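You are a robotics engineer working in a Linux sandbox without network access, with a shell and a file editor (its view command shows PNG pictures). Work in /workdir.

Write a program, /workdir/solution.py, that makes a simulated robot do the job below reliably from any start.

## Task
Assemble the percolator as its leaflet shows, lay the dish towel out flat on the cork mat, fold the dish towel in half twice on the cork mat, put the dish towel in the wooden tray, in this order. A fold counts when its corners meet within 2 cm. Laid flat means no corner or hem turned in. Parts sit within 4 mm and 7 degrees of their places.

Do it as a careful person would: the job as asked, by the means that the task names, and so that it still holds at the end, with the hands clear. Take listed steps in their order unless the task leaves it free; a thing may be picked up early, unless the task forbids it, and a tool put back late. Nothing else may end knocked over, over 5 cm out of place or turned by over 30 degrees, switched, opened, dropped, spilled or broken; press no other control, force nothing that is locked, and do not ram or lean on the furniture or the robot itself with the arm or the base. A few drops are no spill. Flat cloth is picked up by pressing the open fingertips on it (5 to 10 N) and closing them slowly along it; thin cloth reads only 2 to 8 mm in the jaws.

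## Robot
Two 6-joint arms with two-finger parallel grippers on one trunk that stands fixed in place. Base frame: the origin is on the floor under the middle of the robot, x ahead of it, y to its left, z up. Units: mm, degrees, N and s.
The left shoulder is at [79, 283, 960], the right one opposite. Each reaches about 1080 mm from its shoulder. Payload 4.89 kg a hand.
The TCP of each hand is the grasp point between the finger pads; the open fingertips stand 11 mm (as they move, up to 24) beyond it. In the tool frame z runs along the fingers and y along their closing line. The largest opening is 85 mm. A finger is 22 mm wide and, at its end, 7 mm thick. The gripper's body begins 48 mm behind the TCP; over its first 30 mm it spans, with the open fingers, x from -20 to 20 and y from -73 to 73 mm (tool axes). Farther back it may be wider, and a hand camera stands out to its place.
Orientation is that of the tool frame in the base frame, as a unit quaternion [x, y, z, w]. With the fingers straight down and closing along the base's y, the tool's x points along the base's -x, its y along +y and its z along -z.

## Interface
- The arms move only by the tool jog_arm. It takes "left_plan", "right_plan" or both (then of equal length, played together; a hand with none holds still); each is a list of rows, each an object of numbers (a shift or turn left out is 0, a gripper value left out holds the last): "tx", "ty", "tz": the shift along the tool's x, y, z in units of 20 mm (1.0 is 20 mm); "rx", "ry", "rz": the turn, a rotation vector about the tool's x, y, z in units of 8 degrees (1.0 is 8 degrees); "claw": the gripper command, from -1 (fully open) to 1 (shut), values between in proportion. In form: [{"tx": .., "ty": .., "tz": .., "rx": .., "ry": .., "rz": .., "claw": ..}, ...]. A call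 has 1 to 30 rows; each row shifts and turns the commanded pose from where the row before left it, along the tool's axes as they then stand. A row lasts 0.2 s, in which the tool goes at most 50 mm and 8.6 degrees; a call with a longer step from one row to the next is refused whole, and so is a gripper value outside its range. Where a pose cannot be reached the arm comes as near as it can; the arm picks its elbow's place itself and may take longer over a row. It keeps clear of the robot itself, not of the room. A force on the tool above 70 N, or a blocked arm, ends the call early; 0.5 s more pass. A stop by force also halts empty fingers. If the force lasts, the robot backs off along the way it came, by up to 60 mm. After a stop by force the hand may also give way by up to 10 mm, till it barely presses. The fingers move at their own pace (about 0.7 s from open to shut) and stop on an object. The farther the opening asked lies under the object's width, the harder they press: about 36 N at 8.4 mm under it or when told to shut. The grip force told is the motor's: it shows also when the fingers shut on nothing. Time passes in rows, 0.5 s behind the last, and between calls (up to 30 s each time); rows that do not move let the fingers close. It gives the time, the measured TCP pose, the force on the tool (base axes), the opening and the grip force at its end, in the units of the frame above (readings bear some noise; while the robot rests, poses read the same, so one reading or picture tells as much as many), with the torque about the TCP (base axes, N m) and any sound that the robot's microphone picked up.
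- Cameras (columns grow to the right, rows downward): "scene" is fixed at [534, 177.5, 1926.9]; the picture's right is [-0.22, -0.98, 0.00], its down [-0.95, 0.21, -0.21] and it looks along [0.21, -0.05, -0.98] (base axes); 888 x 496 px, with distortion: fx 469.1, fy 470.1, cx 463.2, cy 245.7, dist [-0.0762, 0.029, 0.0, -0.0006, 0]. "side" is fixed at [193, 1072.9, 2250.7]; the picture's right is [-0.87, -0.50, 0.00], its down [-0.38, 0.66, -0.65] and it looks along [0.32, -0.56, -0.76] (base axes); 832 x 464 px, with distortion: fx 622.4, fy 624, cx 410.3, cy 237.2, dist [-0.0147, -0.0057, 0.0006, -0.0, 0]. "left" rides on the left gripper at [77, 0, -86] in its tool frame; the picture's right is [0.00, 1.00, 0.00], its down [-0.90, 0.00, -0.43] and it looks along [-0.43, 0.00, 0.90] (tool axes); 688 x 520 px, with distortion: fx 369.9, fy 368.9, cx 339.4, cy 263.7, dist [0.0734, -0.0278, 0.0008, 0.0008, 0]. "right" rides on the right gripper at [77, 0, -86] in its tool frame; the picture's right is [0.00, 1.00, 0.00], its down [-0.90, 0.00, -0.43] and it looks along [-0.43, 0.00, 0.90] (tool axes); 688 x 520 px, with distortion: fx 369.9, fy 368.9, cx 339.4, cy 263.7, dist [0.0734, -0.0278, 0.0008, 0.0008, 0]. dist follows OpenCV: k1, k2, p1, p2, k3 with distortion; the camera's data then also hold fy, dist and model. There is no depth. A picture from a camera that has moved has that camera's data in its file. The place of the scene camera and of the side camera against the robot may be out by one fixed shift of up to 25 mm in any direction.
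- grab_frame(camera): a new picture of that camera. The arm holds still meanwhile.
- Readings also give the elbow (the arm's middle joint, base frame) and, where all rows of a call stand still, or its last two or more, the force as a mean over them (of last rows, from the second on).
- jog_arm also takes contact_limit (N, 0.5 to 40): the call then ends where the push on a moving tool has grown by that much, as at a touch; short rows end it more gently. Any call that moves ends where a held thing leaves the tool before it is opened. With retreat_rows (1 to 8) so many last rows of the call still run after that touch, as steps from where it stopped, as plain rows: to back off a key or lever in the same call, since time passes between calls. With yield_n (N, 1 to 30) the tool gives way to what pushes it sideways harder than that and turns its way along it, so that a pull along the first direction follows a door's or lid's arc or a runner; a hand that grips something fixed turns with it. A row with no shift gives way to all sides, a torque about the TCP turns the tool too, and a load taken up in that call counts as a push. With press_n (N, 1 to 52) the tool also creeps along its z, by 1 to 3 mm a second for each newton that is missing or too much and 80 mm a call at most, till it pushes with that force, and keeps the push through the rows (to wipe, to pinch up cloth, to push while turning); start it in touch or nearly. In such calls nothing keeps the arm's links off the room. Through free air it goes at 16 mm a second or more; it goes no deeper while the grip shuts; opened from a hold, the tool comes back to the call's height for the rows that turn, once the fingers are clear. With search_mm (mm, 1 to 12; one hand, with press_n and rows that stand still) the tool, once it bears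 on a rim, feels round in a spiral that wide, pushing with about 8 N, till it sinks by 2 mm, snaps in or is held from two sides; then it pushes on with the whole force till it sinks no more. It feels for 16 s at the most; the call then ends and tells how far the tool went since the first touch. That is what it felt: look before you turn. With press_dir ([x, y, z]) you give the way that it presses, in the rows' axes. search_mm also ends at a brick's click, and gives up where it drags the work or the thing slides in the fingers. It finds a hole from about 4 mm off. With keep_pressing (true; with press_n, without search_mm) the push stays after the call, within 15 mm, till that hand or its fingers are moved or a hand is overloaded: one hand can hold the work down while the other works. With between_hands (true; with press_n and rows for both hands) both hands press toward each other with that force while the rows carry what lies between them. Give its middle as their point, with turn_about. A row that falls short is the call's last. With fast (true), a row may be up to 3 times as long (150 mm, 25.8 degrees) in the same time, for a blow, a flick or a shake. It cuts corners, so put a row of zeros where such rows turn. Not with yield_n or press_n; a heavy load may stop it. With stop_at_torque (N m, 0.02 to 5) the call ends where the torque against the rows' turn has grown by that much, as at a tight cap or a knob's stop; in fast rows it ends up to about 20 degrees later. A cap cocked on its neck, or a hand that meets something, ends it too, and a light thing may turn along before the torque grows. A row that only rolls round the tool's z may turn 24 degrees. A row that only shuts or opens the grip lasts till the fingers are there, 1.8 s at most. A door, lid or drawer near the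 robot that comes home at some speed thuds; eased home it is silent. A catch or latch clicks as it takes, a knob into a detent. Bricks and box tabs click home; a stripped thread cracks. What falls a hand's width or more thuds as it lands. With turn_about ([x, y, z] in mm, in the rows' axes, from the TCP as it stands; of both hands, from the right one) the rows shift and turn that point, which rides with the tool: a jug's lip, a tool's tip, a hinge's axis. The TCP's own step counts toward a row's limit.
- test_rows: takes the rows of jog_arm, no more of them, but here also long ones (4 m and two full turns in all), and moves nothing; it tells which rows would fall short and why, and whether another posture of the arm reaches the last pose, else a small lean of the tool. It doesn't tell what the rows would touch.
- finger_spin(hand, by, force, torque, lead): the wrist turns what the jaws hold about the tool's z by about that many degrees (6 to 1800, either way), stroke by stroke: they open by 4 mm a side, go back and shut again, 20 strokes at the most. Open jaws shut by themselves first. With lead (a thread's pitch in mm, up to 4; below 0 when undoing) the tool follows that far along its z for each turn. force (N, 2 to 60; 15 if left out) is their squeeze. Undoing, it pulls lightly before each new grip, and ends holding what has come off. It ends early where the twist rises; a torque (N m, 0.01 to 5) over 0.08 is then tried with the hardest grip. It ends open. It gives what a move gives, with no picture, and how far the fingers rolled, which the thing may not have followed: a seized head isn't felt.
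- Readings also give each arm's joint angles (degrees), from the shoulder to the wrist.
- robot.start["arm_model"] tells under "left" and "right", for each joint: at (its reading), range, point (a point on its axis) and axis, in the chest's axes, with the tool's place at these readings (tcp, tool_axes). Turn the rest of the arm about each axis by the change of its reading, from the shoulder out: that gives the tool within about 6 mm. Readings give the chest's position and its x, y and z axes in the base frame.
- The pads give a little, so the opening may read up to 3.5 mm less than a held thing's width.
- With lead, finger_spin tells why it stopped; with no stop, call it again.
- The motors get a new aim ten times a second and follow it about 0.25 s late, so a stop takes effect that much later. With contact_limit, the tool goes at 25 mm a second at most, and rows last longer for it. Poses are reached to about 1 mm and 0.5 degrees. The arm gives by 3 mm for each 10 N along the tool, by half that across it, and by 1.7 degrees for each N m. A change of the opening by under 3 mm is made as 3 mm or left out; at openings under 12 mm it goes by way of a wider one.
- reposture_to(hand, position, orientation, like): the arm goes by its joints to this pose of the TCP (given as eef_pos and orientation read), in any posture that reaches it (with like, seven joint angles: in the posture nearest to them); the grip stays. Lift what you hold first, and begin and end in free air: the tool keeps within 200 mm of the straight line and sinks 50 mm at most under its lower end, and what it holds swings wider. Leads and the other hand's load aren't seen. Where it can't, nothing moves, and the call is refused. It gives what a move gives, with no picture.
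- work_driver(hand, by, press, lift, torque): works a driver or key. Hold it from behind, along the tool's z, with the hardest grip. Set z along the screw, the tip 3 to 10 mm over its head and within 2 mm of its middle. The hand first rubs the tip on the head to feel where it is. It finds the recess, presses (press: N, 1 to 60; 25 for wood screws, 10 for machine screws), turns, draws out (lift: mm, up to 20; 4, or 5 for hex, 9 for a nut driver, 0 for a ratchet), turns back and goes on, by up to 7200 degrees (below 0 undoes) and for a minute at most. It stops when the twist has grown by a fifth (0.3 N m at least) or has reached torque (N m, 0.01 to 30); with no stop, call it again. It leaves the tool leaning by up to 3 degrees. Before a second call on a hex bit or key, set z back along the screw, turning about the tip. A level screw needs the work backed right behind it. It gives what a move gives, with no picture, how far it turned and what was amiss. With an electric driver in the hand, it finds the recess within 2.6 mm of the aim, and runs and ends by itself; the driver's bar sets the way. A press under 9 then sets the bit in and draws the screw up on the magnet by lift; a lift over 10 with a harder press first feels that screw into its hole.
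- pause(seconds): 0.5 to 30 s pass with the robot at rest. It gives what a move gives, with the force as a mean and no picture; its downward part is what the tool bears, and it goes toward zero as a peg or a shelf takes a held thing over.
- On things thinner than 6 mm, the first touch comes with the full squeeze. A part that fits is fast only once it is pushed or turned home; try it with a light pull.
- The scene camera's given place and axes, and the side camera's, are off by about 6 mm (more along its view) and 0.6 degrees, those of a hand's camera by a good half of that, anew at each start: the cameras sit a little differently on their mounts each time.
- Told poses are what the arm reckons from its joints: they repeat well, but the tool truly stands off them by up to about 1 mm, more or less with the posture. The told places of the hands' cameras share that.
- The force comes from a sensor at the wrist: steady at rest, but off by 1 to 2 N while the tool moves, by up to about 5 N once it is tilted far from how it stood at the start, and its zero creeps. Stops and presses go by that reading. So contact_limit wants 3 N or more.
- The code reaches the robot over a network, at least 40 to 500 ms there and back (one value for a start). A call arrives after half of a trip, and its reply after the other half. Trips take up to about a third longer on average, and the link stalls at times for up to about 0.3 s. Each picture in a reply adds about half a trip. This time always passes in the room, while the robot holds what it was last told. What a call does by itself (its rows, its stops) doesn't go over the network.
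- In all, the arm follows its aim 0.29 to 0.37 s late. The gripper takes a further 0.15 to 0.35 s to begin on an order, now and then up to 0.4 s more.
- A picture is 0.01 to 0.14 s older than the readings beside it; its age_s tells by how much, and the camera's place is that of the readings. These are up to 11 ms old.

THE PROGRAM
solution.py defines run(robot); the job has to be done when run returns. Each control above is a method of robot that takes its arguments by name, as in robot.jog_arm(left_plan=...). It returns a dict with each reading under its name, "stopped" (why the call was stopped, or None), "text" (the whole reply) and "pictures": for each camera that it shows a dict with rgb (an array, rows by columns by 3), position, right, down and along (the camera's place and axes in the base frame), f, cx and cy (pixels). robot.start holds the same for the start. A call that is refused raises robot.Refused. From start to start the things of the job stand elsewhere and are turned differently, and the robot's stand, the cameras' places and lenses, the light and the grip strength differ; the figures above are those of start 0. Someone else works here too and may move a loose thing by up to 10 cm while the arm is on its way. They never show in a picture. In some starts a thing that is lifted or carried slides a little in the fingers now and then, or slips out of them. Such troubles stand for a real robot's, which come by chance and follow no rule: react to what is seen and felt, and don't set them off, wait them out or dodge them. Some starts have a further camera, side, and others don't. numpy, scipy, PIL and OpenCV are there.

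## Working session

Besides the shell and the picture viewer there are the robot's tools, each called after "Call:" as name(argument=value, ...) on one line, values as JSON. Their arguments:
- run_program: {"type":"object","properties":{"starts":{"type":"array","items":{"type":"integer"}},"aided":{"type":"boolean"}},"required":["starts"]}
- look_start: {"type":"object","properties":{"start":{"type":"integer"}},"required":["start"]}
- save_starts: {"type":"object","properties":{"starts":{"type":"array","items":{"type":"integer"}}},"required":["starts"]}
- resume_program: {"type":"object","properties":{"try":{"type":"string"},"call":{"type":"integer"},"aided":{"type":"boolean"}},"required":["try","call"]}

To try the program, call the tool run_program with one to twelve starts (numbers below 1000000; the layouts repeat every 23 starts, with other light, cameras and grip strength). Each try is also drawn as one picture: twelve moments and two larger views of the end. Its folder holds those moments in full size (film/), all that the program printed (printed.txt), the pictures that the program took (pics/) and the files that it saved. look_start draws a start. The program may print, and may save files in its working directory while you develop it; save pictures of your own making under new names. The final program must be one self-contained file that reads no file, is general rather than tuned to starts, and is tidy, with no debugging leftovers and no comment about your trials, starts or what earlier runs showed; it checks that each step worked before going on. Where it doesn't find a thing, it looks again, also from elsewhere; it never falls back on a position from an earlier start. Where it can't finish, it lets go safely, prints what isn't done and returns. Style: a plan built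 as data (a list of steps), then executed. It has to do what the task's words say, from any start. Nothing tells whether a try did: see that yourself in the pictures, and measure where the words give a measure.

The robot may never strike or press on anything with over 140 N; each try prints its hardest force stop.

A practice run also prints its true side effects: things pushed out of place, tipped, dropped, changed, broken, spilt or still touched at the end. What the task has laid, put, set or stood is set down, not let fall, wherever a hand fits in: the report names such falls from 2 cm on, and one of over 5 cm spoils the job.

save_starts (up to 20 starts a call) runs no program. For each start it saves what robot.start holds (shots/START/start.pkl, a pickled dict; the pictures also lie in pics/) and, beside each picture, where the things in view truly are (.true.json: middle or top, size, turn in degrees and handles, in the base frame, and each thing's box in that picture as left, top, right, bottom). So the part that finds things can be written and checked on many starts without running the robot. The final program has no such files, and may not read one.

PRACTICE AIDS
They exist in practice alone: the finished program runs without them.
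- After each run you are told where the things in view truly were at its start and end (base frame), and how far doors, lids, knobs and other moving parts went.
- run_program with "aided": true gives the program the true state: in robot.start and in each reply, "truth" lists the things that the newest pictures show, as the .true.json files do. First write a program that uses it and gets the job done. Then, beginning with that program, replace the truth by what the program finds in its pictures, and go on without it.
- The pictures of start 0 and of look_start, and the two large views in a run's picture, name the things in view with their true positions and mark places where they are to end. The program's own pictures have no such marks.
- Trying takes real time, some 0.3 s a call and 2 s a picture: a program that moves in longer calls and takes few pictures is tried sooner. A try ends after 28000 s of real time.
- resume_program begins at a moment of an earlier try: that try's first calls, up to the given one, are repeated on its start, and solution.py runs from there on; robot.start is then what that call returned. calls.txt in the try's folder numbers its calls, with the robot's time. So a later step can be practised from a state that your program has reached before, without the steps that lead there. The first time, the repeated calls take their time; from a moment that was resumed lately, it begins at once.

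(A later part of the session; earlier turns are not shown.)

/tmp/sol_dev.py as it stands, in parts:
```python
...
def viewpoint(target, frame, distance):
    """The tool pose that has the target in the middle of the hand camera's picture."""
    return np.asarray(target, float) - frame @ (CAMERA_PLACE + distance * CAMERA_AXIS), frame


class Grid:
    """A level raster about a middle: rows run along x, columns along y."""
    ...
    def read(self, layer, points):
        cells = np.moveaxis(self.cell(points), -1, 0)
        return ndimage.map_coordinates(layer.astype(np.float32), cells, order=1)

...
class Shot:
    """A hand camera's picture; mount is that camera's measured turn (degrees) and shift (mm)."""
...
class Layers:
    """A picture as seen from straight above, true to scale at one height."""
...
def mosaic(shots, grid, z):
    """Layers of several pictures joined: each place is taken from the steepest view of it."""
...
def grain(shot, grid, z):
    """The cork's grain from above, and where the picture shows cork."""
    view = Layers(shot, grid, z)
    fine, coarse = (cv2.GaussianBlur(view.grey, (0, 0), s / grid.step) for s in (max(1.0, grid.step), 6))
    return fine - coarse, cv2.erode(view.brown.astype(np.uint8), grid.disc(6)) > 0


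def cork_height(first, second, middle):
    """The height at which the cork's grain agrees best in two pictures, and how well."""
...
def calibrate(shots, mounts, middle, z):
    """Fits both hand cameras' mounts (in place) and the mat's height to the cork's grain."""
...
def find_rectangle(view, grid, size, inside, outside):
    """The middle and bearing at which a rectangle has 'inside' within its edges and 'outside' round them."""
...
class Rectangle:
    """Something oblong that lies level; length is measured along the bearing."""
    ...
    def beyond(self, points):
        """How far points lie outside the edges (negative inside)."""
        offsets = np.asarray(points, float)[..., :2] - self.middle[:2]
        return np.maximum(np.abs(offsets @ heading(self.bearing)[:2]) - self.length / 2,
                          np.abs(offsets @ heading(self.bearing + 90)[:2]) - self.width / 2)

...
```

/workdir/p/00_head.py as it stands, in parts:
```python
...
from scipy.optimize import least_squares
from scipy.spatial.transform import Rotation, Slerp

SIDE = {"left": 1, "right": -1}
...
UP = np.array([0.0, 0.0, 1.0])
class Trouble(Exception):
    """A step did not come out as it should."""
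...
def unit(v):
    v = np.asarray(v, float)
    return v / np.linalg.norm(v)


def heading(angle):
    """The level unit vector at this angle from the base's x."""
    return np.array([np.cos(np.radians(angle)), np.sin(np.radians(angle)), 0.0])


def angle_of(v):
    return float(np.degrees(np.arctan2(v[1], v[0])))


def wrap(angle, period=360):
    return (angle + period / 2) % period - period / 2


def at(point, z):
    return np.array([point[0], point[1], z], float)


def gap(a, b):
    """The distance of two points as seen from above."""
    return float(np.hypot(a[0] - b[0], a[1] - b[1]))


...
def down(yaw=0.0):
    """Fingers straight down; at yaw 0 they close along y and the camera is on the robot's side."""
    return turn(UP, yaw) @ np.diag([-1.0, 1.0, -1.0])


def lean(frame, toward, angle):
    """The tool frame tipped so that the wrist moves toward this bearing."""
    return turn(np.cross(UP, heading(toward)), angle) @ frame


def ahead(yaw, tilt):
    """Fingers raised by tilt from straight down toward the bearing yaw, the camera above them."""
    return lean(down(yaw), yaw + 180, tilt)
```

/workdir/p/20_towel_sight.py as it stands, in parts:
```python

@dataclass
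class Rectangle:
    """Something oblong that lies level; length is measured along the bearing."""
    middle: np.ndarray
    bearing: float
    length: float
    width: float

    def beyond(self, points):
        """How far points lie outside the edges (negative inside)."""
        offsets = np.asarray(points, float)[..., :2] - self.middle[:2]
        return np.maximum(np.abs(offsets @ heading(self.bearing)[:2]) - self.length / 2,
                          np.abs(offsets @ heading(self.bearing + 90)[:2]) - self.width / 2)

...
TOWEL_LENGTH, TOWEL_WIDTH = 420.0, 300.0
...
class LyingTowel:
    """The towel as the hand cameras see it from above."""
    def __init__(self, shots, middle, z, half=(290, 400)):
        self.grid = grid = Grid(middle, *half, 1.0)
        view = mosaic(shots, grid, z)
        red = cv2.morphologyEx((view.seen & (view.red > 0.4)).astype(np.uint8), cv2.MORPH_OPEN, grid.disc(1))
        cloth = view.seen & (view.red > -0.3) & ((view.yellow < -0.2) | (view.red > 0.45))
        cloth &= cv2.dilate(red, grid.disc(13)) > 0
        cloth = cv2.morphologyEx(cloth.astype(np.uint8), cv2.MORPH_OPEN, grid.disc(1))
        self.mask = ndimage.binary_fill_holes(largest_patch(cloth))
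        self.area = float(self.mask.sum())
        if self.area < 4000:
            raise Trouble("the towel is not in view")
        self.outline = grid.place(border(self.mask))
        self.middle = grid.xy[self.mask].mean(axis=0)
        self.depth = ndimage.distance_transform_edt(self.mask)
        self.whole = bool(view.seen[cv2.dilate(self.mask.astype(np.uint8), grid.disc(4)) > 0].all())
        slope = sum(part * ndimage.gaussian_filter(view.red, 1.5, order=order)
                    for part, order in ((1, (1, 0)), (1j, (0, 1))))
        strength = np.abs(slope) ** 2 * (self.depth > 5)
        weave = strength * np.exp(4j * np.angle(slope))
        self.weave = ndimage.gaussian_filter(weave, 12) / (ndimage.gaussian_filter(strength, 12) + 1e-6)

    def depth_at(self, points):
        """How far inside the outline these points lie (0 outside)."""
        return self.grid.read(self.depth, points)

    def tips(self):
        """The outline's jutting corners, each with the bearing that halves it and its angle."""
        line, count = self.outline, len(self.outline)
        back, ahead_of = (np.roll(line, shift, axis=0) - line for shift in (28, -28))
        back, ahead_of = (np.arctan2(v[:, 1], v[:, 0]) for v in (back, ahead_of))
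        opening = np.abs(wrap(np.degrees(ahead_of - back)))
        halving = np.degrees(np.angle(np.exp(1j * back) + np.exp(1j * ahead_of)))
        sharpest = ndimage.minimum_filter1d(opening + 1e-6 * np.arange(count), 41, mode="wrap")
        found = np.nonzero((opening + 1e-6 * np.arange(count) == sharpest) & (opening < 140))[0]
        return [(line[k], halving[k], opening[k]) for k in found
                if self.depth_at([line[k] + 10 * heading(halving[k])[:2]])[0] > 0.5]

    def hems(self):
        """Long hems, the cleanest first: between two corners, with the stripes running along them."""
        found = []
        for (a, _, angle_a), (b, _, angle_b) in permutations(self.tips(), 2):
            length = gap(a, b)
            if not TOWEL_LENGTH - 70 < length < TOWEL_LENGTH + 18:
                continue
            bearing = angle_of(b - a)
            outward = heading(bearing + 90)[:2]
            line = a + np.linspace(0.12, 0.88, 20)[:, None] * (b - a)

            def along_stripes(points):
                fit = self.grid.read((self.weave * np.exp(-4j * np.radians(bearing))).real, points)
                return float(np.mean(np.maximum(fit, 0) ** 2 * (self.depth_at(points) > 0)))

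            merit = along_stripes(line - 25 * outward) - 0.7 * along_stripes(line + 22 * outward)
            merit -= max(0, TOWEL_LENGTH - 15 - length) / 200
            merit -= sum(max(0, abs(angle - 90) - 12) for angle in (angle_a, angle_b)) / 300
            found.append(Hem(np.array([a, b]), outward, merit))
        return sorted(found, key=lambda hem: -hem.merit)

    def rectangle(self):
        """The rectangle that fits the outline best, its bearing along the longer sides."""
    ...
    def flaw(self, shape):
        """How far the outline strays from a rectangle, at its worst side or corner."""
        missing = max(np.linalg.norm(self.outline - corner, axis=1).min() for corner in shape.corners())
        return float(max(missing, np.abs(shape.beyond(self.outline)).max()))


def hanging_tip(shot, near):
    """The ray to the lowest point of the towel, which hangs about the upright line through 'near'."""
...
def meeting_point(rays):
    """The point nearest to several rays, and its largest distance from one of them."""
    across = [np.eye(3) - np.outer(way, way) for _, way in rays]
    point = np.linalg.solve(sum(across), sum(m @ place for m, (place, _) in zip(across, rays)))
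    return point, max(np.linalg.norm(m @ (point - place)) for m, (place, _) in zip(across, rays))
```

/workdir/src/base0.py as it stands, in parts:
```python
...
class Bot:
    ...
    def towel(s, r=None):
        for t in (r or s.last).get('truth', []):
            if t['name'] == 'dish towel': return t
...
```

View /workdir/v/m.png

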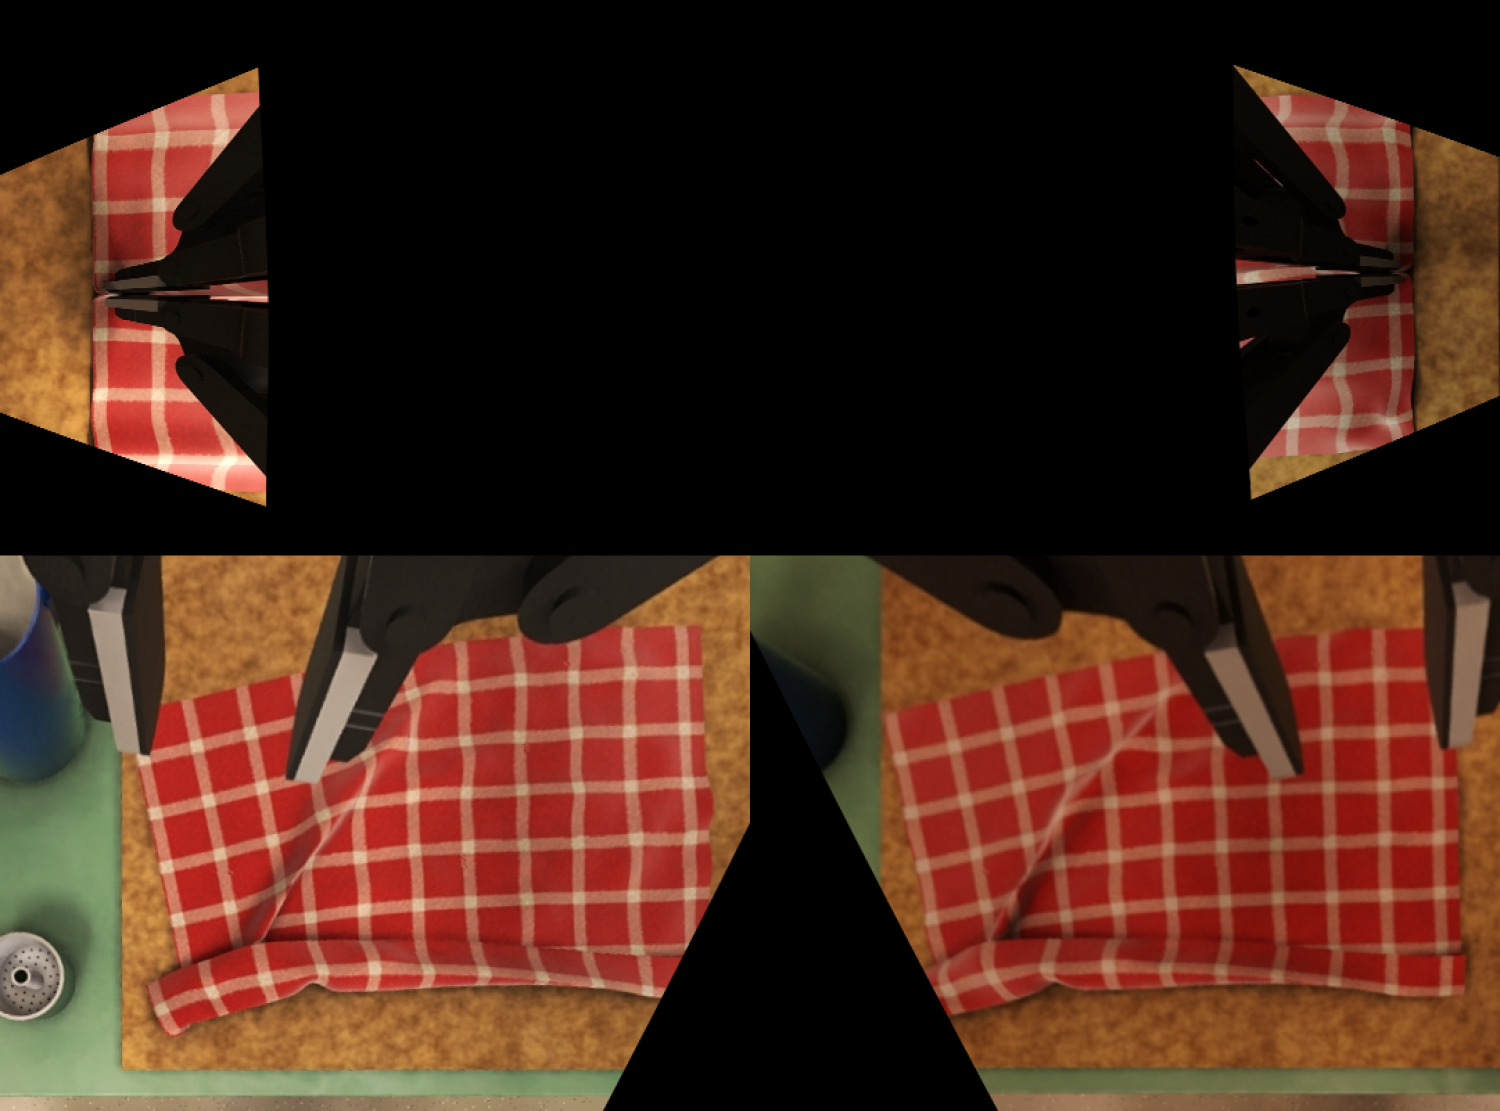

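```bash
cd /workdir && cat > p/30_arms.py <<'E'


# ---------------------------------------------------------------- the arms

SHOULDER = {hand: np.array([60.0, 420.0 * side, 960.0]) for hand, side in SIDE.items()}
FINGERTIP = 23.0
FULL_OPENING = 85.0
LONGEST_STRETCH = 804.0


def arm_plane(hand, place, frame):
    """The bearing of the arm's plane for a tool pose, and how far the arm stretches in that plane."""
    wrist = place - 242 * frame[:, 2] - SHOULDER[hand]
    bearing = angle_of(wrist) + SIDE[hand] * np.degrees(np.arcsin(min(1.0, 133.5 / np.hypot(*wrist[:2]))))
    across = heading(bearing + 90)
    forearm_end = wrist - 100 * unit(np.cross(frame[:, 2], across))
    return bearing, float(np.linalg.norm(forearm_end - across * (forearm_end @ across)))


def within_reach(hand, place, frame):
    """The frame, tipped toward the shoulder as little as the arm's length asks."""
    toward = angle_of(SHOULDER[hand] - place + 242 * frame[:, 2])
    for angle in range(46):
        tipped = lean(frame, toward, angle)
        if arm_plane(hand, place, tipped)[1] <= LONGEST_STRETCH:
            return tipped
    raise Trouble(f"the {hand} hand cannot reach {np.round(place)}")


def by_fingertips(point, frame):
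    """The tool pose that has the shut fingers' tips at this point."""
    return point - FINGERTIP * frame[:, 2], frame


def pose_values(hand, place, frame):
    """A pose as place, lean and yaw, the yaw counted so that the wrist never rolls through its stop."""
    axis = np.cross(frame[:, 2], UP)
    swing = axis * np.arctan2(np.linalg.norm(axis), -frame[2, 2]) / max(np.linalg.norm(axis), 1e-9)
    yaw = angle_of(-Rotation.from_rotvec(-swing).apply(frame[:, 0]))
    bearing = arm_plane(hand, place, frame)[0]
    return [*place, *swing, bearing + wrap(yaw - bearing)]


def poses_along(keys, marks):
    """The places and turns at these fractional indices into a list of pose values."""
    values = np.stack([np.interp(marks, np.arange(len(keys)), column) for column in np.transpose(keys)], axis=1)
    yaws = Rotation.from_rotvec(np.outer(np.radians(values[:, 6]), UP))
    return values[:, :3], Rotation.from_rotvec(values[:, 3:6]) * yaws * Rotation.from_matrix(down())


def steps_along(keys, marks):
    """The shifts and turns from each mark to the next, in the tool's axes."""
    places, turns = poses_along(keys, marks)
    back = turns[:-1].inv()
    return back.apply(np.diff(places, axis=0)), (back * turns[1:]).as_rotvec(degrees=True)


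def claw(opening):
    return float(np.clip(1 - 2 * opening / FULL_OPENING, -1, 1))


class Arms:
    """Both arms, moved by poses in the base frame."""

    def __init__(self, robot):
        self.robot, self.state = robot, robot.start
        self.mounts = {hand: np.zeros(6) for hand in SIDE}

    def place(self, hand):
        return np.array(self.state[hand + "_eef_pos"], float)

    def frame(self, hand):
        return Rotation.from_quat(self.state[hand + "_orientation"]).as_matrix()

    def opening(self, hand):
        return float(self.state[hand + "_width"])

    def shifted(self, hand, shift):
        return self.place(hand) + shift, self.frame(hand)

    def look(self, hand):
        picture = self.robot.grab_frame(camera=hand)["pictures"][hand]
        return Shot(picture, hand, self.opening(hand), self.mounts[hand])

    def jog(self, rows, **options):
        """Plays rows for one hand or both; tells whether the robot cut the call short."""
        try:
            self.state = self.robot.jog_arm(**{hand + "_plan": plan for hand, plan in rows.items()}, **options)
        except self.robot.Refused as refusal:
            raise Trouble(f"a move was refused ({refusal})")
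        note_state(self)
        return bool(self.state["stopped"])

    def move(self, ways, pace=45.0, ramp=1, rest=0, opening=None, contact=None):
        """Takes each hand through its pose or list of poses, at pace mm a row.

        ramp rows ease the start and the end, and rest rows let things settle. With contact (N)
        the move ends at a touch, and the result tells whether it did.
        """
        keys = {}
        for hand, way in ways.items():
            poses = [(place, within_reach(hand, place, frame)) for place, frame in (way if isinstance(way, list) else [way])]
            keys[hand] = [pose_values(hand, *pose) for pose in [self.shifted(hand, 0)] + poses]
        legs = len(next(iter(keys.values()))) - 1
        fine = np.linspace(0, legs, 20 * legs + 1)
        costs = [np.linalg.norm(part, axis=1) / limit for values in keys.values()
                 for part, limit in zip(steps_along(values, fine), (pace, 8.2))]
        spent = np.concatenate([[0], np.cumsum(np.max(costs, axis=0) + 1e-6)])
        speeds = np.convolve(np.ones(int(np.ceil(spent[-1]))), np.ones(ramp))
        marks = np.interp(np.concatenate([[0], np.cumsum(speeds)]) / speeds.sum() * spent[-1], spent, fine)
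        rows = {}
        for hand, values in keys.items():
            shifts, turns = steps_along(values, marks)
            numbers = np.vstack([np.hstack([shifts / 20, turns / 8]), np.zeros((rest, 6))])
            rows[hand] = [dict(zip(("tx", "ty", "tz", "rx", "ry", "rz"), row)) for row in numbers.tolist()]
            if opening is not None:
                rows[hand][0]["claw"] = claw(opening)
        options = {} if contact is None else {"contact_limit": contact}
        for first in range(0, len(marks) - 1 + rest, 30):
            if self.jog({hand: plan[first:first + 30] for hand, plan in rows.items()}, **options):
                if contact is None:
                    raise Trouble(f"a move was stopped ({self.state['stopped']})")
                return True
        for hand, values in keys.items():
            if np.linalg.norm(self.place(hand) - values[-1][:3]) > 25:
                raise Trouble(f"the {hand} hand fell short of {np.round(values[-1][:3])}")
        return False

    def grip(self, hands, opening):
        self.jog({hand: [{"claw": claw(opening)}] for hand in hands})

    def pinch(self, hands, opening, force=8):
        """Presses the open fingertips on cloth and shuts them slowly along it."""
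        stages = [*np.linspace(opening, 13, int(opening / 6))[1:], 0, 0, 0, 0]
        rows = [{"tx": 0.0}] + [{"claw": claw(stage), "tx": 0.002 * (-1) ** k} for k, stage in enumerate(stages)]
        self.jog({hand: rows for hand in hands}, press_n=force)
E
cat > p/01_note.py <<'E'


def note(*a):
    import sys
    if 'dev' in sys.modules: print(*a)
    else:
        with np.printoptions(precision=1, suppress=True, linewidth=250), open('log.txt', 'a') as f: print(*a, file=f)


def note_state(arms):
    import time, inspect
    L = arms.state
    who = [f.function for f in inspect.stack(0)[2:5] if f.function not in ('move', 'jog')][0]
    note(' .', who, 'r%.0f' % (time.time() - note_state.t0), 't%.0f' % L['time_s'], (L['stopped'] or '')[:70],
         *[f"{h[0]}{np.round(L[h+'_eef_pos']).astype(int).tolist()} w{L[h+'_width']}".replace(', ', ',') for h in SIDE])
import time as _t
note_state.t0 = _t.time()


def note_towel(arms, tag):
    for t in arms.state.get('truth', []):
        if t['name'] == 'dish towel':
            C = np.array(t['own_corners']); far = max(np.linalg.norm(a - b) for a in C for b in C)
            note('TOWEL', tag, str(C.astype(int).tolist()).replace(', ', ','), t['lies_open'], t['top_z'], 'spread %.0f' % far)
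            return C
    note('TOWEL', tag, 'no truth')
E
cat > p/40_table.py <<'E'


# ---------------------------------------------------------------- the table

MAT_SIZE, MAT_THICKNESS = (400.0, 560.0), 4.0
TRAY_SIZE, TRAY_RIM, TRAY_FLOOR = (285.0, 225.0), 35.0, 6.0
REACH_MIDDLE = np.array([790.0, 0.0])
LOOK_HEIGHT = 1090.0


def facing(hand, yaw=0.0):
    """Fingers down and closing toward the bearing yaw, the camera on the hand's own side."""
    return down(yaw - 90 * SIDE[hand])


class Table:
    """The work top: its height and the cork mat, measured with the hand cameras."""

    def __init__(self, arms):
        self.arms = arms
        self.mat = self.mat_z = None

    def overview(self, middle, height=LOOK_HEIGHT):
        """Two pictures from above, one from each side of a middle."""
        self.arms.move({hand: (np.array([middle[0] - 20, middle[1] + 128 * side, height]), facing(hand))
                        for hand, side in SIDE.items()}, rest=2, opening=FULL_OPENING)
        return [self.arms.look(hand) for hand in SIDE]

    def find_mat(self, shots, middle):
        grid = Grid(middle, 330, 480, 2.0)
        view = mosaic(shots, grid, self.mat_z)
        score, middle, bearing = find_rectangle(view, grid, MAT_SIZE, view.brown, view.green)
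        note("mat", round(score, 2), middle, bearing, self.mat_z)
        if score < 0.3:
            raise Trouble("the cork mat is not in view")
        self.mat = Rectangle(middle, bearing, *MAT_SIZE)

    def survey(self, attempt):
        """Finds the mat, then calibrates both hand cameras and the mat's height on its grain."""
        middle = REACH_MIDDLE + (0, (0, 120, -120)[attempt % 3])
        first = self.overview(middle)
        self.mat_z, agreement = cork_height(*first, middle)
        note("cork", self.mat_z, agreement)
        if agreement < 0.15:
            raise Trouble("no cork is in view")
        self.find_mat(first, middle)
        shots = list(first)
        for yaw, tilt, distance in ((-55, 0, 270), (0, 22, 270), (0, -15, 330), (55, 0, 270)):
            self.arms.move({hand: viewpoint(at(self.mat.middle + (-60, 190 * side), self.mat_z),
                                            ahead(yaw * side, tilt), distance) for hand, side in SIDE.items()}, rest=2)
            shots += [self.arms.look(hand) for hand in SIDE]
        self.mat_z = calibrate(shots, self.arms.mounts, self.mat.middle, self.mat_z)
        self.find_mat(shots, self.mat.middle)

    def find_tray(self):
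        """The tray beside the mat, seen from straight above it."""
        rim = self.mat_z - MAT_THICKNESS + TRAY_RIM
        middle = self.mat.middle - (20, (MAT_SIZE[1] + TRAY_SIZE[1]) / 2 + 30)
        for shift in ((0, 0), (-60, -80), (60, -80), (0, 0)):
            target = at(middle + shift, rim)
            self.arms.move({"right": viewpoint(target + (25, 0, 0), ahead(0, 18), 380)}, rest=2, opening=FULL_OPENING)
            grid = Grid(target, 260, 260, 2.0)
            view = Layers(self.arms.look("right"), grid, rim)
            wood = view.seen & ~view.green & (view.yellow > -0.3) & (self.mat.beyond(grid.xy) > 8)
            score, found, bearing = find_rectangle(view, grid, TRAY_SIZE, wood, view.seen & ~wood)
            note("tray", round(score, 2), found, bearing)
            if score > 0.5 and gap(found, target) < 50:
                return Rectangle(found, bearing, *TRAY_SIZE)
            if score > 0.3:
                middle = found - shift
        raise Trouble("the wooden tray was not found")
E
grep -n "def down" src/base0.py -A3; python3 - <<'E'
s=open('/workdir/p/00_head.py').read().replace("Rotation, Slerp","Rotation"); open('/workdir/p/00_head.py','w').write(s)
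E
```

```text
8:def down(yaw=0, pitch=0): return rz(yaw) @ DOWN @ ry(pitch)
9-def claw(w): return float(np.clip(1 - 2 * w / 85.0, -1, 1))
10-
11-class Bot:
```

```bash
cd /workdir && python3 - <<'E'
s=open('p/20_towel_sight.py').read()
s=s.replace('''        self.weave = ndimage.gaussian_filter(weave, 12) / (ndimage.gaussian_filter(strength, 12) + 1e-6)
''','''        self.weave = np.angle(ndimage.gaussian_filter(weave, 12))
''')
s=s.replace('''fit = self.grid.read((self.weave * np.exp(-4j * np.radians(bearing))).real, points)''','''fit = self.grid.read(np.cos(self.weave - 4 * np.radians(bearing)), points)''')
s=s.replace('''@dataclass
class Hem:
    """A long hem that lies uncovered: its ends, the way out of the cloth and how clean it looks."""
    ends: np.ndarray
''','''@dataclass
class Tip:
    """A jutting corner of the outline: its place, the bearing that halves it and its angle."""
    place: np.ndarray
    inward: float
    angle: float


@dataclass
class Hem:
    """A long hem that lies uncovered: its tips, the way out of the cloth and how clean it looks."""
    tips: tuple
''')
s=s.replace('''        """The outline's jutting corners, each with the bearing that halves it and its angle."""
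''','')
s=s.replace("return [(line[k], halving[k], opening[k]) for k in found","return [Tip(line[k], halving[k], opening[k]) for k in found")
s=s.replace('''        for (a, _, angle_a), (b, _, angle_b) in permutations(self.tips(), 2):
''','''        for tips in permutations(self.tips(), 2):
            a, b = (tip.place for tip in tips)
''')
s=s.replace("sum(max(0, abs(angle - 90) - 12) for angle in (angle_a, angle_b)) / 300","sum(max(0, abs(tip.angle - 90) - 12) for tip in tips) / 300")
s=s.replace("Hem(np.array([a, b]), outward, merit)","Hem(tips, outward, merit)")
open('p/20_towel_sight.py','w').write(s)
E
cat > p/50_towel.py <<'E'


# ---------------------------------------------------------------- handling the towel

HANG_HEIGHT = 1500.0
EMPTY_GRIP, JAMMED_GRIP = 0.8, 8.0
CORNER_PINCH, CREASE_PINCH = 36.0, 42.0


def laying_way(end, way, hanging, drag):
    """Fingertip places that brush the hanging cloth onto the surface and draw it out toward 'end'."""
    stations = ((hanging + drag + 25, hanging + 25), (hanging + drag - 5, hanging - 8),
                (hanging - 15, hanging - 28), (30, 26), (0, 0))
    return [end - back * way + height * UP for back, height in stations]


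class Towel:
    """Spreading, folding and stowing the towel."""

    def __init__(self, arms, table):
        self.arms, self.table = arms, table
        self.last_lay = 0

    @property
    def middle(self):
        """Where the towel is spread: on the mat, toward the side away from the percolator."""
        return self.table.mat.middle + (-28, -45)

    def view(self, middle=None):
        middle = self.middle if middle is None else middle
        for height in (LOOK_HEIGHT, LOOK_HEIGHT + 130):
            try:
                seen = LyingTowel(self.table.overview(middle, height), middle, self.table.mat_z + 2)
            except Trouble:
                if height > LOOK_HEIGHT:
                    raise
                continue
            if seen.whole:
                break
            middle = np.array([middle[0], seen.middle[1]])
        shape = seen.rectangle()
        note_towel(self.arms, "view")
        note("  seen", shape.middle, "b%.0f %.0fx%.0f flaw %.0f area %.2f" % (shape.bearing, shape.length, shape.width, seen.flaw(shape), seen.area / 126000), seen.whole)
        return seen

    def holds(self, hands):
        return all(self.arms.opening(hand) > EMPTY_GRIP for hand in hands)

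    def pinch(self, grips, opening, layers=1):
        """Pinches up a ridge of cloth with each hand at its (place, bearing of the camera)."""
        tips_z = self.table.mat_z + 2 + 1.5 * layers
        poses = {}
        for hand, (place, camera) in grips.items():
            upright = down(camera + 180)
            options = [by_fingertips(at(place, tips_z), lean(upright, camera, sign * angle))
                       for angle in range(0, 26, 2) for sign in (1, -1)]
            reached = [pose for pose in options if arm_plane(hand, *pose)[1] <= LONGEST_STRETCH - 2]
            poses[hand] = reached[0] if reached else options[0]
        self.arms.move({hand: [(place + 130 * UP, frame), (place + 25 * UP, frame)]
                        for hand, (place, frame) in poses.items()}, opening=opening)
        self.arms.move(poses, pace=15)
        self.arms.pinch(grips, opening)
        note_towel(self.arms, "pinched")
        if not self.holds(grips):
            raise Trouble("the fingers shut without cloth")

    def let_go(self):
        """Lowers whatever cloth the hands hold onto the mat, opens them and lifts them clear."""
        for hand in SIDE:
            if EMPTY_GRIP < self.arms.opening(hand) < 14 and self.arms.place(hand)[2] > self.table.mat_z + 60:
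                self.lower(hand)
        self.arms.grip(SIDE, 45)
        self.arms.move({hand: self.arms.shifted(hand, max(0, self.table.mat_z + 170 - self.arms.place(hand)[2]) * UP)
                        for hand in SIDE})

    def lower(self, hand):
        other, side = OTHER[hand], SIDE[hand]
        height = max(self.arms.place(hand)[2], self.table.mat_z + 200)
        aside = at(self.middle + (-60, -side * 330), self.table.mat_z + 330)
        if self.holds([other]):
            aside = at(self.middle + (0, -side * 130), self.table.mat_z + 45)
        self.arms.move({hand: [(at(self.middle + (60, side * 100), height), lean(facing(hand), 180, 30)),
                               (at(self.middle + (0, side * 100), self.table.mat_z + 45), facing(hand))],
                        other: [(at(aside, height), lean(facing(other), 180, 30)), (aside, facing(other))]})

    # -- from a heap to two flaps

    def hang_pose(self, hand):
        place = at([self.middle[0], np.clip(self.table.mat.middle[1], -50, 40)], HANG_HEIGHT)
        return place, self.held(hand, 60, 25)

    @staticmethod
    def held(hand, tilt, inward=0):
        """The frame in which a hand holds hanging cloth: fingers tipped forward and turned inward."""
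        yaw = -SIDE[hand] * inward
        return lean(facing(hand, yaw), yaw + 180, tilt)

    @staticmethod
    def level_view(hand, point, inward, distance):
        frame = ahead(-SIDE[hand] * inward, 105)
        return point - distance * heading(-SIDE[hand] * inward) - frame @ CAMERA_PLACE, frame

    def hang_up(self, hand, first):
        """Raises the held towel, by way of the pose 'first', while the other hand turns to watch it."""
        place, frame = self.hang_pose(hand)
        watcher = OTHER[hand]
        self.arms.move({hand: [first, (place, frame)],
                        watcher: [self.arms.shifted(watcher, 0), self.level_view(watcher, at(place, 1080), 35, 400)]},
                       ramp=6, rest=4)
        if not self.holds([hand]):
            raise Trouble("the towel slipped out of the fingers")

    def lowest_corner(self, hand):
        """Where the hanging towel's lowest corner is, from level views of it."""
        guess, rays = at(self.arms.place(OTHER[hand]), 1080), []
        for inward, distance in ((35, 400), (55, 300), (15, 300), (45, 260), (25, 260)):
            self.arms.move({hand: self.level_view(hand, guess, inward, distance)}, rest=2, opening=FULL_OPENING)
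            ray = hanging_tip(self.arms.look(hand), guess)
            if ray is None:
                continue
            rays.append(ray)
            if len(rays) < 3:
                guess[2] = ray[0][2] + ray[1][2] * gap(guess, ray[0]) / np.hypot(*ray[1][:2])
                guess[2] = np.clip(guess[2], HANG_HEIGHT - 560, HANG_HEIGHT - 200)
                continue
            point, miss = min((meeting_point(some) for some in combinations(rays, 3)), key=lambda found: found[1])
            note("  tip", point, "miss %.1f" % miss, len(rays))
            if miss < 6 and gap(point, guess) < 160:
                return point
        raise Trouble("the hanging towel's lowest corner was not found")

    def take_lowest_corner(self, hand):
        """Grips that corner; gives the distance between the hands."""
        frame = ahead(-35 * SIDE[hand], 85)
        for _ in range(3):
            place = self.lowest_corner(hand) + 16 * UP - 6 * frame[:, 2]
            note_towel(self.arms, "hanging")
            self.arms.move({hand: [(place - 110 * frame[:, 2], frame), (place, frame)]}, ramp=2, rest=1)
            self.arms.grip([hand], 0)
            if self.holds([hand]):
                return float(np.linalg.norm(self.arms.place("left") - self.arms.place("right")))
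            self.arms.move({hand: self.arms.shifted(hand, -120 * frame[:, 2])}, opening=FULL_OPENING, rest=3)
        raise Trouble("the hanging corner could not be gripped")

    def hand_over(self, taker, span):
        """The taker becomes the upper hand; the other lets go below it."""
        giver, side = OTHER[taker], SIDE[taker]
        line, span = at(self.hang_pose(taker)[0], 1190), min(0.8 * span, 330)
        across = np.array([0.0, side, 0.0])
        self.arms.move({taker: [(line + span / 2 * across, self.held(taker, 70, 30)),
                                (line + 20 * across, self.held(taker, 60, 25))],
                        giver: [(line - span / 2 * across, self.held(giver, 60, 30)),
                                (line + 20 * across - 0.7 * span * (across + UP), self.held(giver, 50, 30))]})
        self.arms.grip([giver], FULL_OPENING)
        self.hang_up(taker, self.arms.shifted(taker, 60 * UP))

    def open_out(self, seen):
        """Gets hold of two opposite corners and lays the towel down between them, in two flaps."""
        self.last_lay = 0
        reach = np.linalg.norm(seen.outline - seen.middle, axis=1) - 0.3 * (seen.outline[:, 0] - seen.middle[0])
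        edge = seen.outline[np.argmax(reach)]
        near = seen.grid.xy[seen.mask & (np.linalg.norm(seen.grid.xy - edge, axis=2) < 70)].mean(axis=0)
        inward = unit(near - edge)
        place = edge + 35 * inward
        upper = "left" if place[1] > 60 else "right"
        yaw = wrap(angle_of(inward), 180)
        aside = at(self.middle + (-150, -SIDE[upper] * 380), self.table.mat_z + 300)
        self.arms.move({OTHER[upper]: (aside, ahead(SIDE[upper] * 30, 40)),
                        upper: (at(place, self.table.mat_z + 150), down(yaw))}, opening=65)
        self.arms.move({upper: (at(place, self.table.mat_z + 60), down(yaw))})
        self.arms.move({upper: (at(place, self.table.mat_z + 10), down(yaw))}, contact=4)
        self.arms.pinch([upper], 65)
        if not self.holds([upper]):
            raise Trouble("the fingers shut without cloth")
        self.hang_up(upper, self.arms.shifted(upper, 130 * UP))
        for turn_over in range(4):
            span = self.take_lowest_corner(OTHER[upper])
            note("  span", round(span))
            if turn_over > 0 and span > TOWEL_LENGTH:
                break
            upper = OTHER[upper]
            self.hand_over(upper, span)
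        else:
            raise Trouble("no two opposite corners were caught")
        line, mat = self.hang_pose(upper)[0], self.table.mat.middle

        def way(hand, side):
            y = mat[1] - 20 + side * span / 2
            between = [line[0] + 30, line[1] + side * 170, 1250 if hand == upper else 1100]
            stations = ((90, 306, 50), (140, 256, 50), (-160, 31, 35))
            return [(np.array(between), self.held(hand, 68, 15))] + [
                (np.array([mat[0] + x, y, self.table.mat_z + z]), self.held(hand, tilt)) for x, z, tilt in stations]

        self.arms.move({hand: way(hand, side) for hand, side in SIDE.items()}, pace=38, ramp=3)
        note_towel(self.arms, "diagonal")
        self.arms.grip(SIDE, 35)
        self.arms.move({hand: [self.arms.shifted(hand, np.array([-20, 20 * side, 25])),
                               self.arms.shifted(hand, np.array([-20, 20 * side, 130]))] for hand, side in SIDE.items()})

    # -- from a long hem to flat

    def corner_grip(self, seen, hem, hand, tip, other_tip):
        """Where to pinch one end of a hem, the bearing of the camera, and the hem length that this takes up."""
        along = unit(other_tip.place - tip.place)
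        if tip.angle < 70:
            way = heading(tip.inward)[:2]
            place = tip.place + (12 + CORNER_PINCH / 2) * way
        else:
            way = -hem.outward
            place = tip.place + 16 * along + (6 + CORNER_PINCH / 2) * way
            for _ in range(12):
                if seen.depth_at([place - CORNER_PINCH / 2 * way])[0] < 4.5:
                    place = place + 1.5 * heading(tip.inward)[:2]
        camera = max((angle_of(way) + 90, angle_of(way) - 90),
                     key=lambda bearing: heading(bearing)[:2] @ (along - (1.0, 0.0)))
        return place, camera, CORNER_PINCH / 2 * abs(way @ along)

    def lay_by_hem(self, seen, hem):
        """Lifts the towel by both ends of a long hem and draws it out over the mat."""
        tips = dict(zip(SIDE, sorted(hem.tips, key=lambda tip: -tip.place[1])))
        grips = {hand: self.corner_grip(seen, hem, hand, tips[hand], tips[OTHER[hand]]) for hand in SIDE}
        note("  hem", [(t.place, round(t.angle)) for t in tips.values()], "merit %.2f" % hem.merit)
        span = gap(grips["left"][0], grips["right"][0]) - grips["left"][2] - grips["right"][2]
        self.last_lay = 1 if hem.outward[0] > 0 else -1
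        way = self.last_lay * heading(0)
        swing = wrap(angle_of(way) - angle_of(hem.outward))
        self.pinch({hand: grip[:2] for hand, grip in grips.items()}, CORNER_PINCH)
        end = at(self.middle, self.table.mat_z + 19) + (TOWEL_WIDTH / 2 - 36) * way
        stations = laying_way(end, way, TOWEL_WIDTH - CORNER_PINCH - 6 - 19, 45)
        ways = {}
        for hand, side in SIDE.items():
            frame, offset = down(grips[hand][1] + swing + 180), np.array([0, side * span / 2, 0])
            ways[hand] = [by_fingertips(station + offset, frame) for station in stations]
        lifts = {hand: self.arms.shifted(hand, 90 * UP - 25 * at(hem.outward, 0)) for hand in SIDE}
        self.arms.move({hand: [lifts[hand], (ways[hand][0][0] + 25 * UP, ways[hand][0][1])] for hand in SIDE},
                       pace=38, ramp=3, rest=2)
        note_towel(self.arms, "hung")
        self.arms.move(ways, pace=35, ramp=2)
        note_towel(self.arms, "laid")
        self.arms.move({hand: self.arms.shifted(hand, 16 * way) for hand in SIDE}, pace=5, opening=50, rest=1)
        self.arms.move({hand: self.arms.shifted(hand, 90 * UP) for hand in SIDE})

    def lies_as(self, seen, length, width, slack):
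        shape = seen.rectangle()
        return max(abs(shape.length - length), abs(shape.width - width), seen.flaw(shape) - 3) <= slack

    def spread(self, attempt):
        passes = 0
        for _ in range(9):
            seen = self.view()
            if self.lies_as(seen, TOWEL_LENGTH, TOWEL_WIDTH, 10):
                return
            hems = seen.hems()
            note("  hems", [(round(h.merit, 2), round(angle_of(h.outward))) for h in hems[:4]])
            hems = [hem for hem in hems if hem.merit > 0.3 and seen.area > 0.45 * TOWEL_LENGTH * TOWEL_WIDTH]
            if hems and passes < 4:
                passes += 1
                self.lay_by_hem(seen, max(hems, key=lambda hem: hem.merit - 0.2 * self.last_lay * hem.outward[0]))
            else:
                passes = 0
                self.open_out(seen)
        raise Trouble("the towel would not lie flat")

    # -- folding

    def fold(self, shape, crease, inset, landing, new_crease, layers):
        """Lifts the towel along its middle line, so that it hangs in half, and lays it down.

        crease and new_crease are the bearings from the right hand to the left, before and after.
        """
        span, half = shape.width - 2 * inset, shape.length / 2
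        across, way = heading(crease), heading(new_crease + 90 * np.sign(90.5 - new_crease))
        middle = at(shape.middle, self.table.mat_z)

        def pair(point, bearing, tilt, reach=span + 1):
            return {hand: by_fingertips(point + side * reach / 2 * heading(bearing),
                                        lean(facing(hand, bearing - 90), angle_of(way), tilt))
                    for hand, side in SIDE.items()}

        def through(pairs):
            return {hand: [poses[hand] for poses in pairs] for hand in SIDE}

        self.arms.move(through([pair(middle + (-30, 0, 200), (crease + 90) / 2, 0, span + 70),
                                pair(middle + (-20, 0, 160), crease, 0)]), opening=CREASE_PINCH)
        self.pinch({hand: (shape.middle + side * span / 2 * across[:2], crease + 90 - 90 * side)
                    for hand, side in SIDE.items()}, CREASE_PINCH, layers)
        if layers > 1 and max(self.arms.opening(hand) for hand in SIDE) > JAMMED_GRIP:
            raise Trouble("the fingers jammed on the upper layer")
        hanging = half - CREASE_PINCH / 2
        end = at(landing, self.table.mat_z + 8) + (half / 2 - CREASE_PINCH / 2) * way
        stations = laying_way(end, way, hanging - 8, 30)
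        top = stations[0][2] - middle[2] + 8
        self.arms.move(through([pair(middle + (-20, 0, 0.55 * top), crease, 0), pair(middle + (-40, 0, top), crease, 0),
                                pair(stations[0] + 8 * UP, new_crease, 25)]), pace=30, ramp=3, rest=2)
        note_towel(self.arms, "hung")
        self.arms.move(through([pair(station, new_crease, tilt) for station, tilt in zip(stations, (25, 25, 28, 35, 40))]),
                       pace=30, ramp=2)
        note_towel(self.arms, "laid")
        self.arms.move({hand: self.arms.shifted(hand, 5 * UP) for hand in SIDE}, opening=24, rest=2)
        self.arms.move({hand: [self.arms.shifted(hand, 25 * way + 10 * UP), self.arms.shifted(hand, 40 * way + 90 * UP)]
                        for hand in SIDE})

    @property
    def landing(self):
        mat = self.table.mat.middle
        return np.array([mat[0] - 15, np.clip(0, mat[1] - 90, mat[1] + 20)])

    def fold_once(self, attempt):
        shape = self.view().rectangle()
        left_is_far = shape.middle[1] > 0
        crease = wrap(shape.bearing + 90, 180) + (0 if left_is_far else 180)
        self.fold(shape, crease, 25, self.landing, 60 if left_is_far else 120, 1)

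    def fold_again(self, attempt):
        shape = self.view(self.landing).rectangle()
        self.fold(shape, (shape.bearing + 90) % 180, 22, self.landing - (25, 0), 90, 2)

    # -- into the tray

    def stow(self, attempt, variant=0):
        shape = self.view(self.landing).rectangle()
        self.arms.move({"left": (at(self.middle + (-170, 400), self.table.mat_z + 300), facing("left"))})
        tray = self.table.find_tray()
        along = shape.bearing % 180
        if variant == 0:
            edge, depth, opening = along + 90, shape.width, 46
        elif variant == 1:
            edge, depth, opening = along - 90, shape.width, 46
        else:
            edge, depth, opening = along + 180 * (variant - 2), shape.length, 46
        outward = heading(edge)
        place = shape.middle + (depth / 2 - 10 - opening / 2) * outward[:2]
        camera = 180 + wrap(edge + 90 - 180, 180)
        self.arms.move({"right": (at(place, self.table.mat_z + 200), down(camera + 180))}, opening=opening)
        self.pinch({"right": (place, camera)}, opening, 4)
        hanging = depth - 10 - opening
        options = [tray.bearing + 90, tray.bearing - 90] if variant < 2 else [tray.bearing, tray.bearing + 180]
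        bearing = min(options, key=lambda b: abs(wrap(camera + b - edge - 180 - 10)))
        way, frame = heading(bearing), down(camera + bearing - edge + 180)
        floor = self.table.mat_z - MAT_THICKNESS + TRAY_FLOOR
        end = at(tray.middle, floor + 22) + (depth / 2 - 10 - opening / 2 - 12) * way
        start = end - (hanging + 10) * way
        here = at(place, self.table.mat_z)
        self.arms.move({"right": [by_fingertips(here - 0.3 * hanging * outward + 0.7 * hanging * UP, down(camera + 180)),
                                  by_fingertips(here - 0.8 * hanging * outward + (hanging + 65) * UP, down(camera + 180)),
                                  by_fingertips(at(start, floor + hanging + 65), frame)]}, pace=28, ramp=4, rest=2)
        note_towel(self.arms, "over tray")
        self.arms.move({"right": [by_fingertips(point, frame) for point in (
            at(start, floor + hanging + 10), at(start + 25 * way, floor + hanging - 12), end - 20 * way + 8 * UP, end)]},
            pace=20, ramp=2)
        note_towel(self.arms, "laid")
        self.arms.move({"right": self.arms.shifted("right", 16 * way)}, pace=5, opening=50, rest=1)
        self.arms.move({"right": self.arms.shifted("right", 90 * UP)})
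        self.arms.move({"right": viewpoint(at(tray.middle + (25, 0), floor), ahead(0, 18), 380)}, rest=2, opening=FULL_OPENING)
        self.arms.look("right")
        note_towel(self.arms, "stowed")
E
cat > dev_run_towel.py <<'E'


def run(robot):
    import traceback, random
    arms = Arms(robot); table = Table(arms); towel = Towel(arms, table)
    table.survey(0)
    variant = random.SystemRandom().randrange(4)
    def attempt(f, n, *a):
        for k in range(n):
            note('STEP', f.__name__, k, *a)
            try:
                f(k, *a); return True
            except Trouble as e:
                note('TROUBLE', e)
                try: towel.let_go()
                except Trouble as e: note('TROUBLE2', e)
        return False
    try:
        if attempt(towel.spread, 2) and attempt(towel.fold_once, 2) and attempt(towel.fold_again, 3): attempt(towel.stow, 2, variant)
    except Exception:
        note('EXC', traceback.format_exc())
E
cat > mk.sh <<'E'
#!/bin/bash
cd /workdir; cat p/*.py $1 > solution.py; python3 -m pyflakes solution.py 2>/dev/null; python3 -c "import ast;ast.parse(open('solution.py').read())"; wc -l solution.py
E
chmod +x mk.sh; ./mk.sh dev_run_towel.py
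```

```text
1088 solution.py
```

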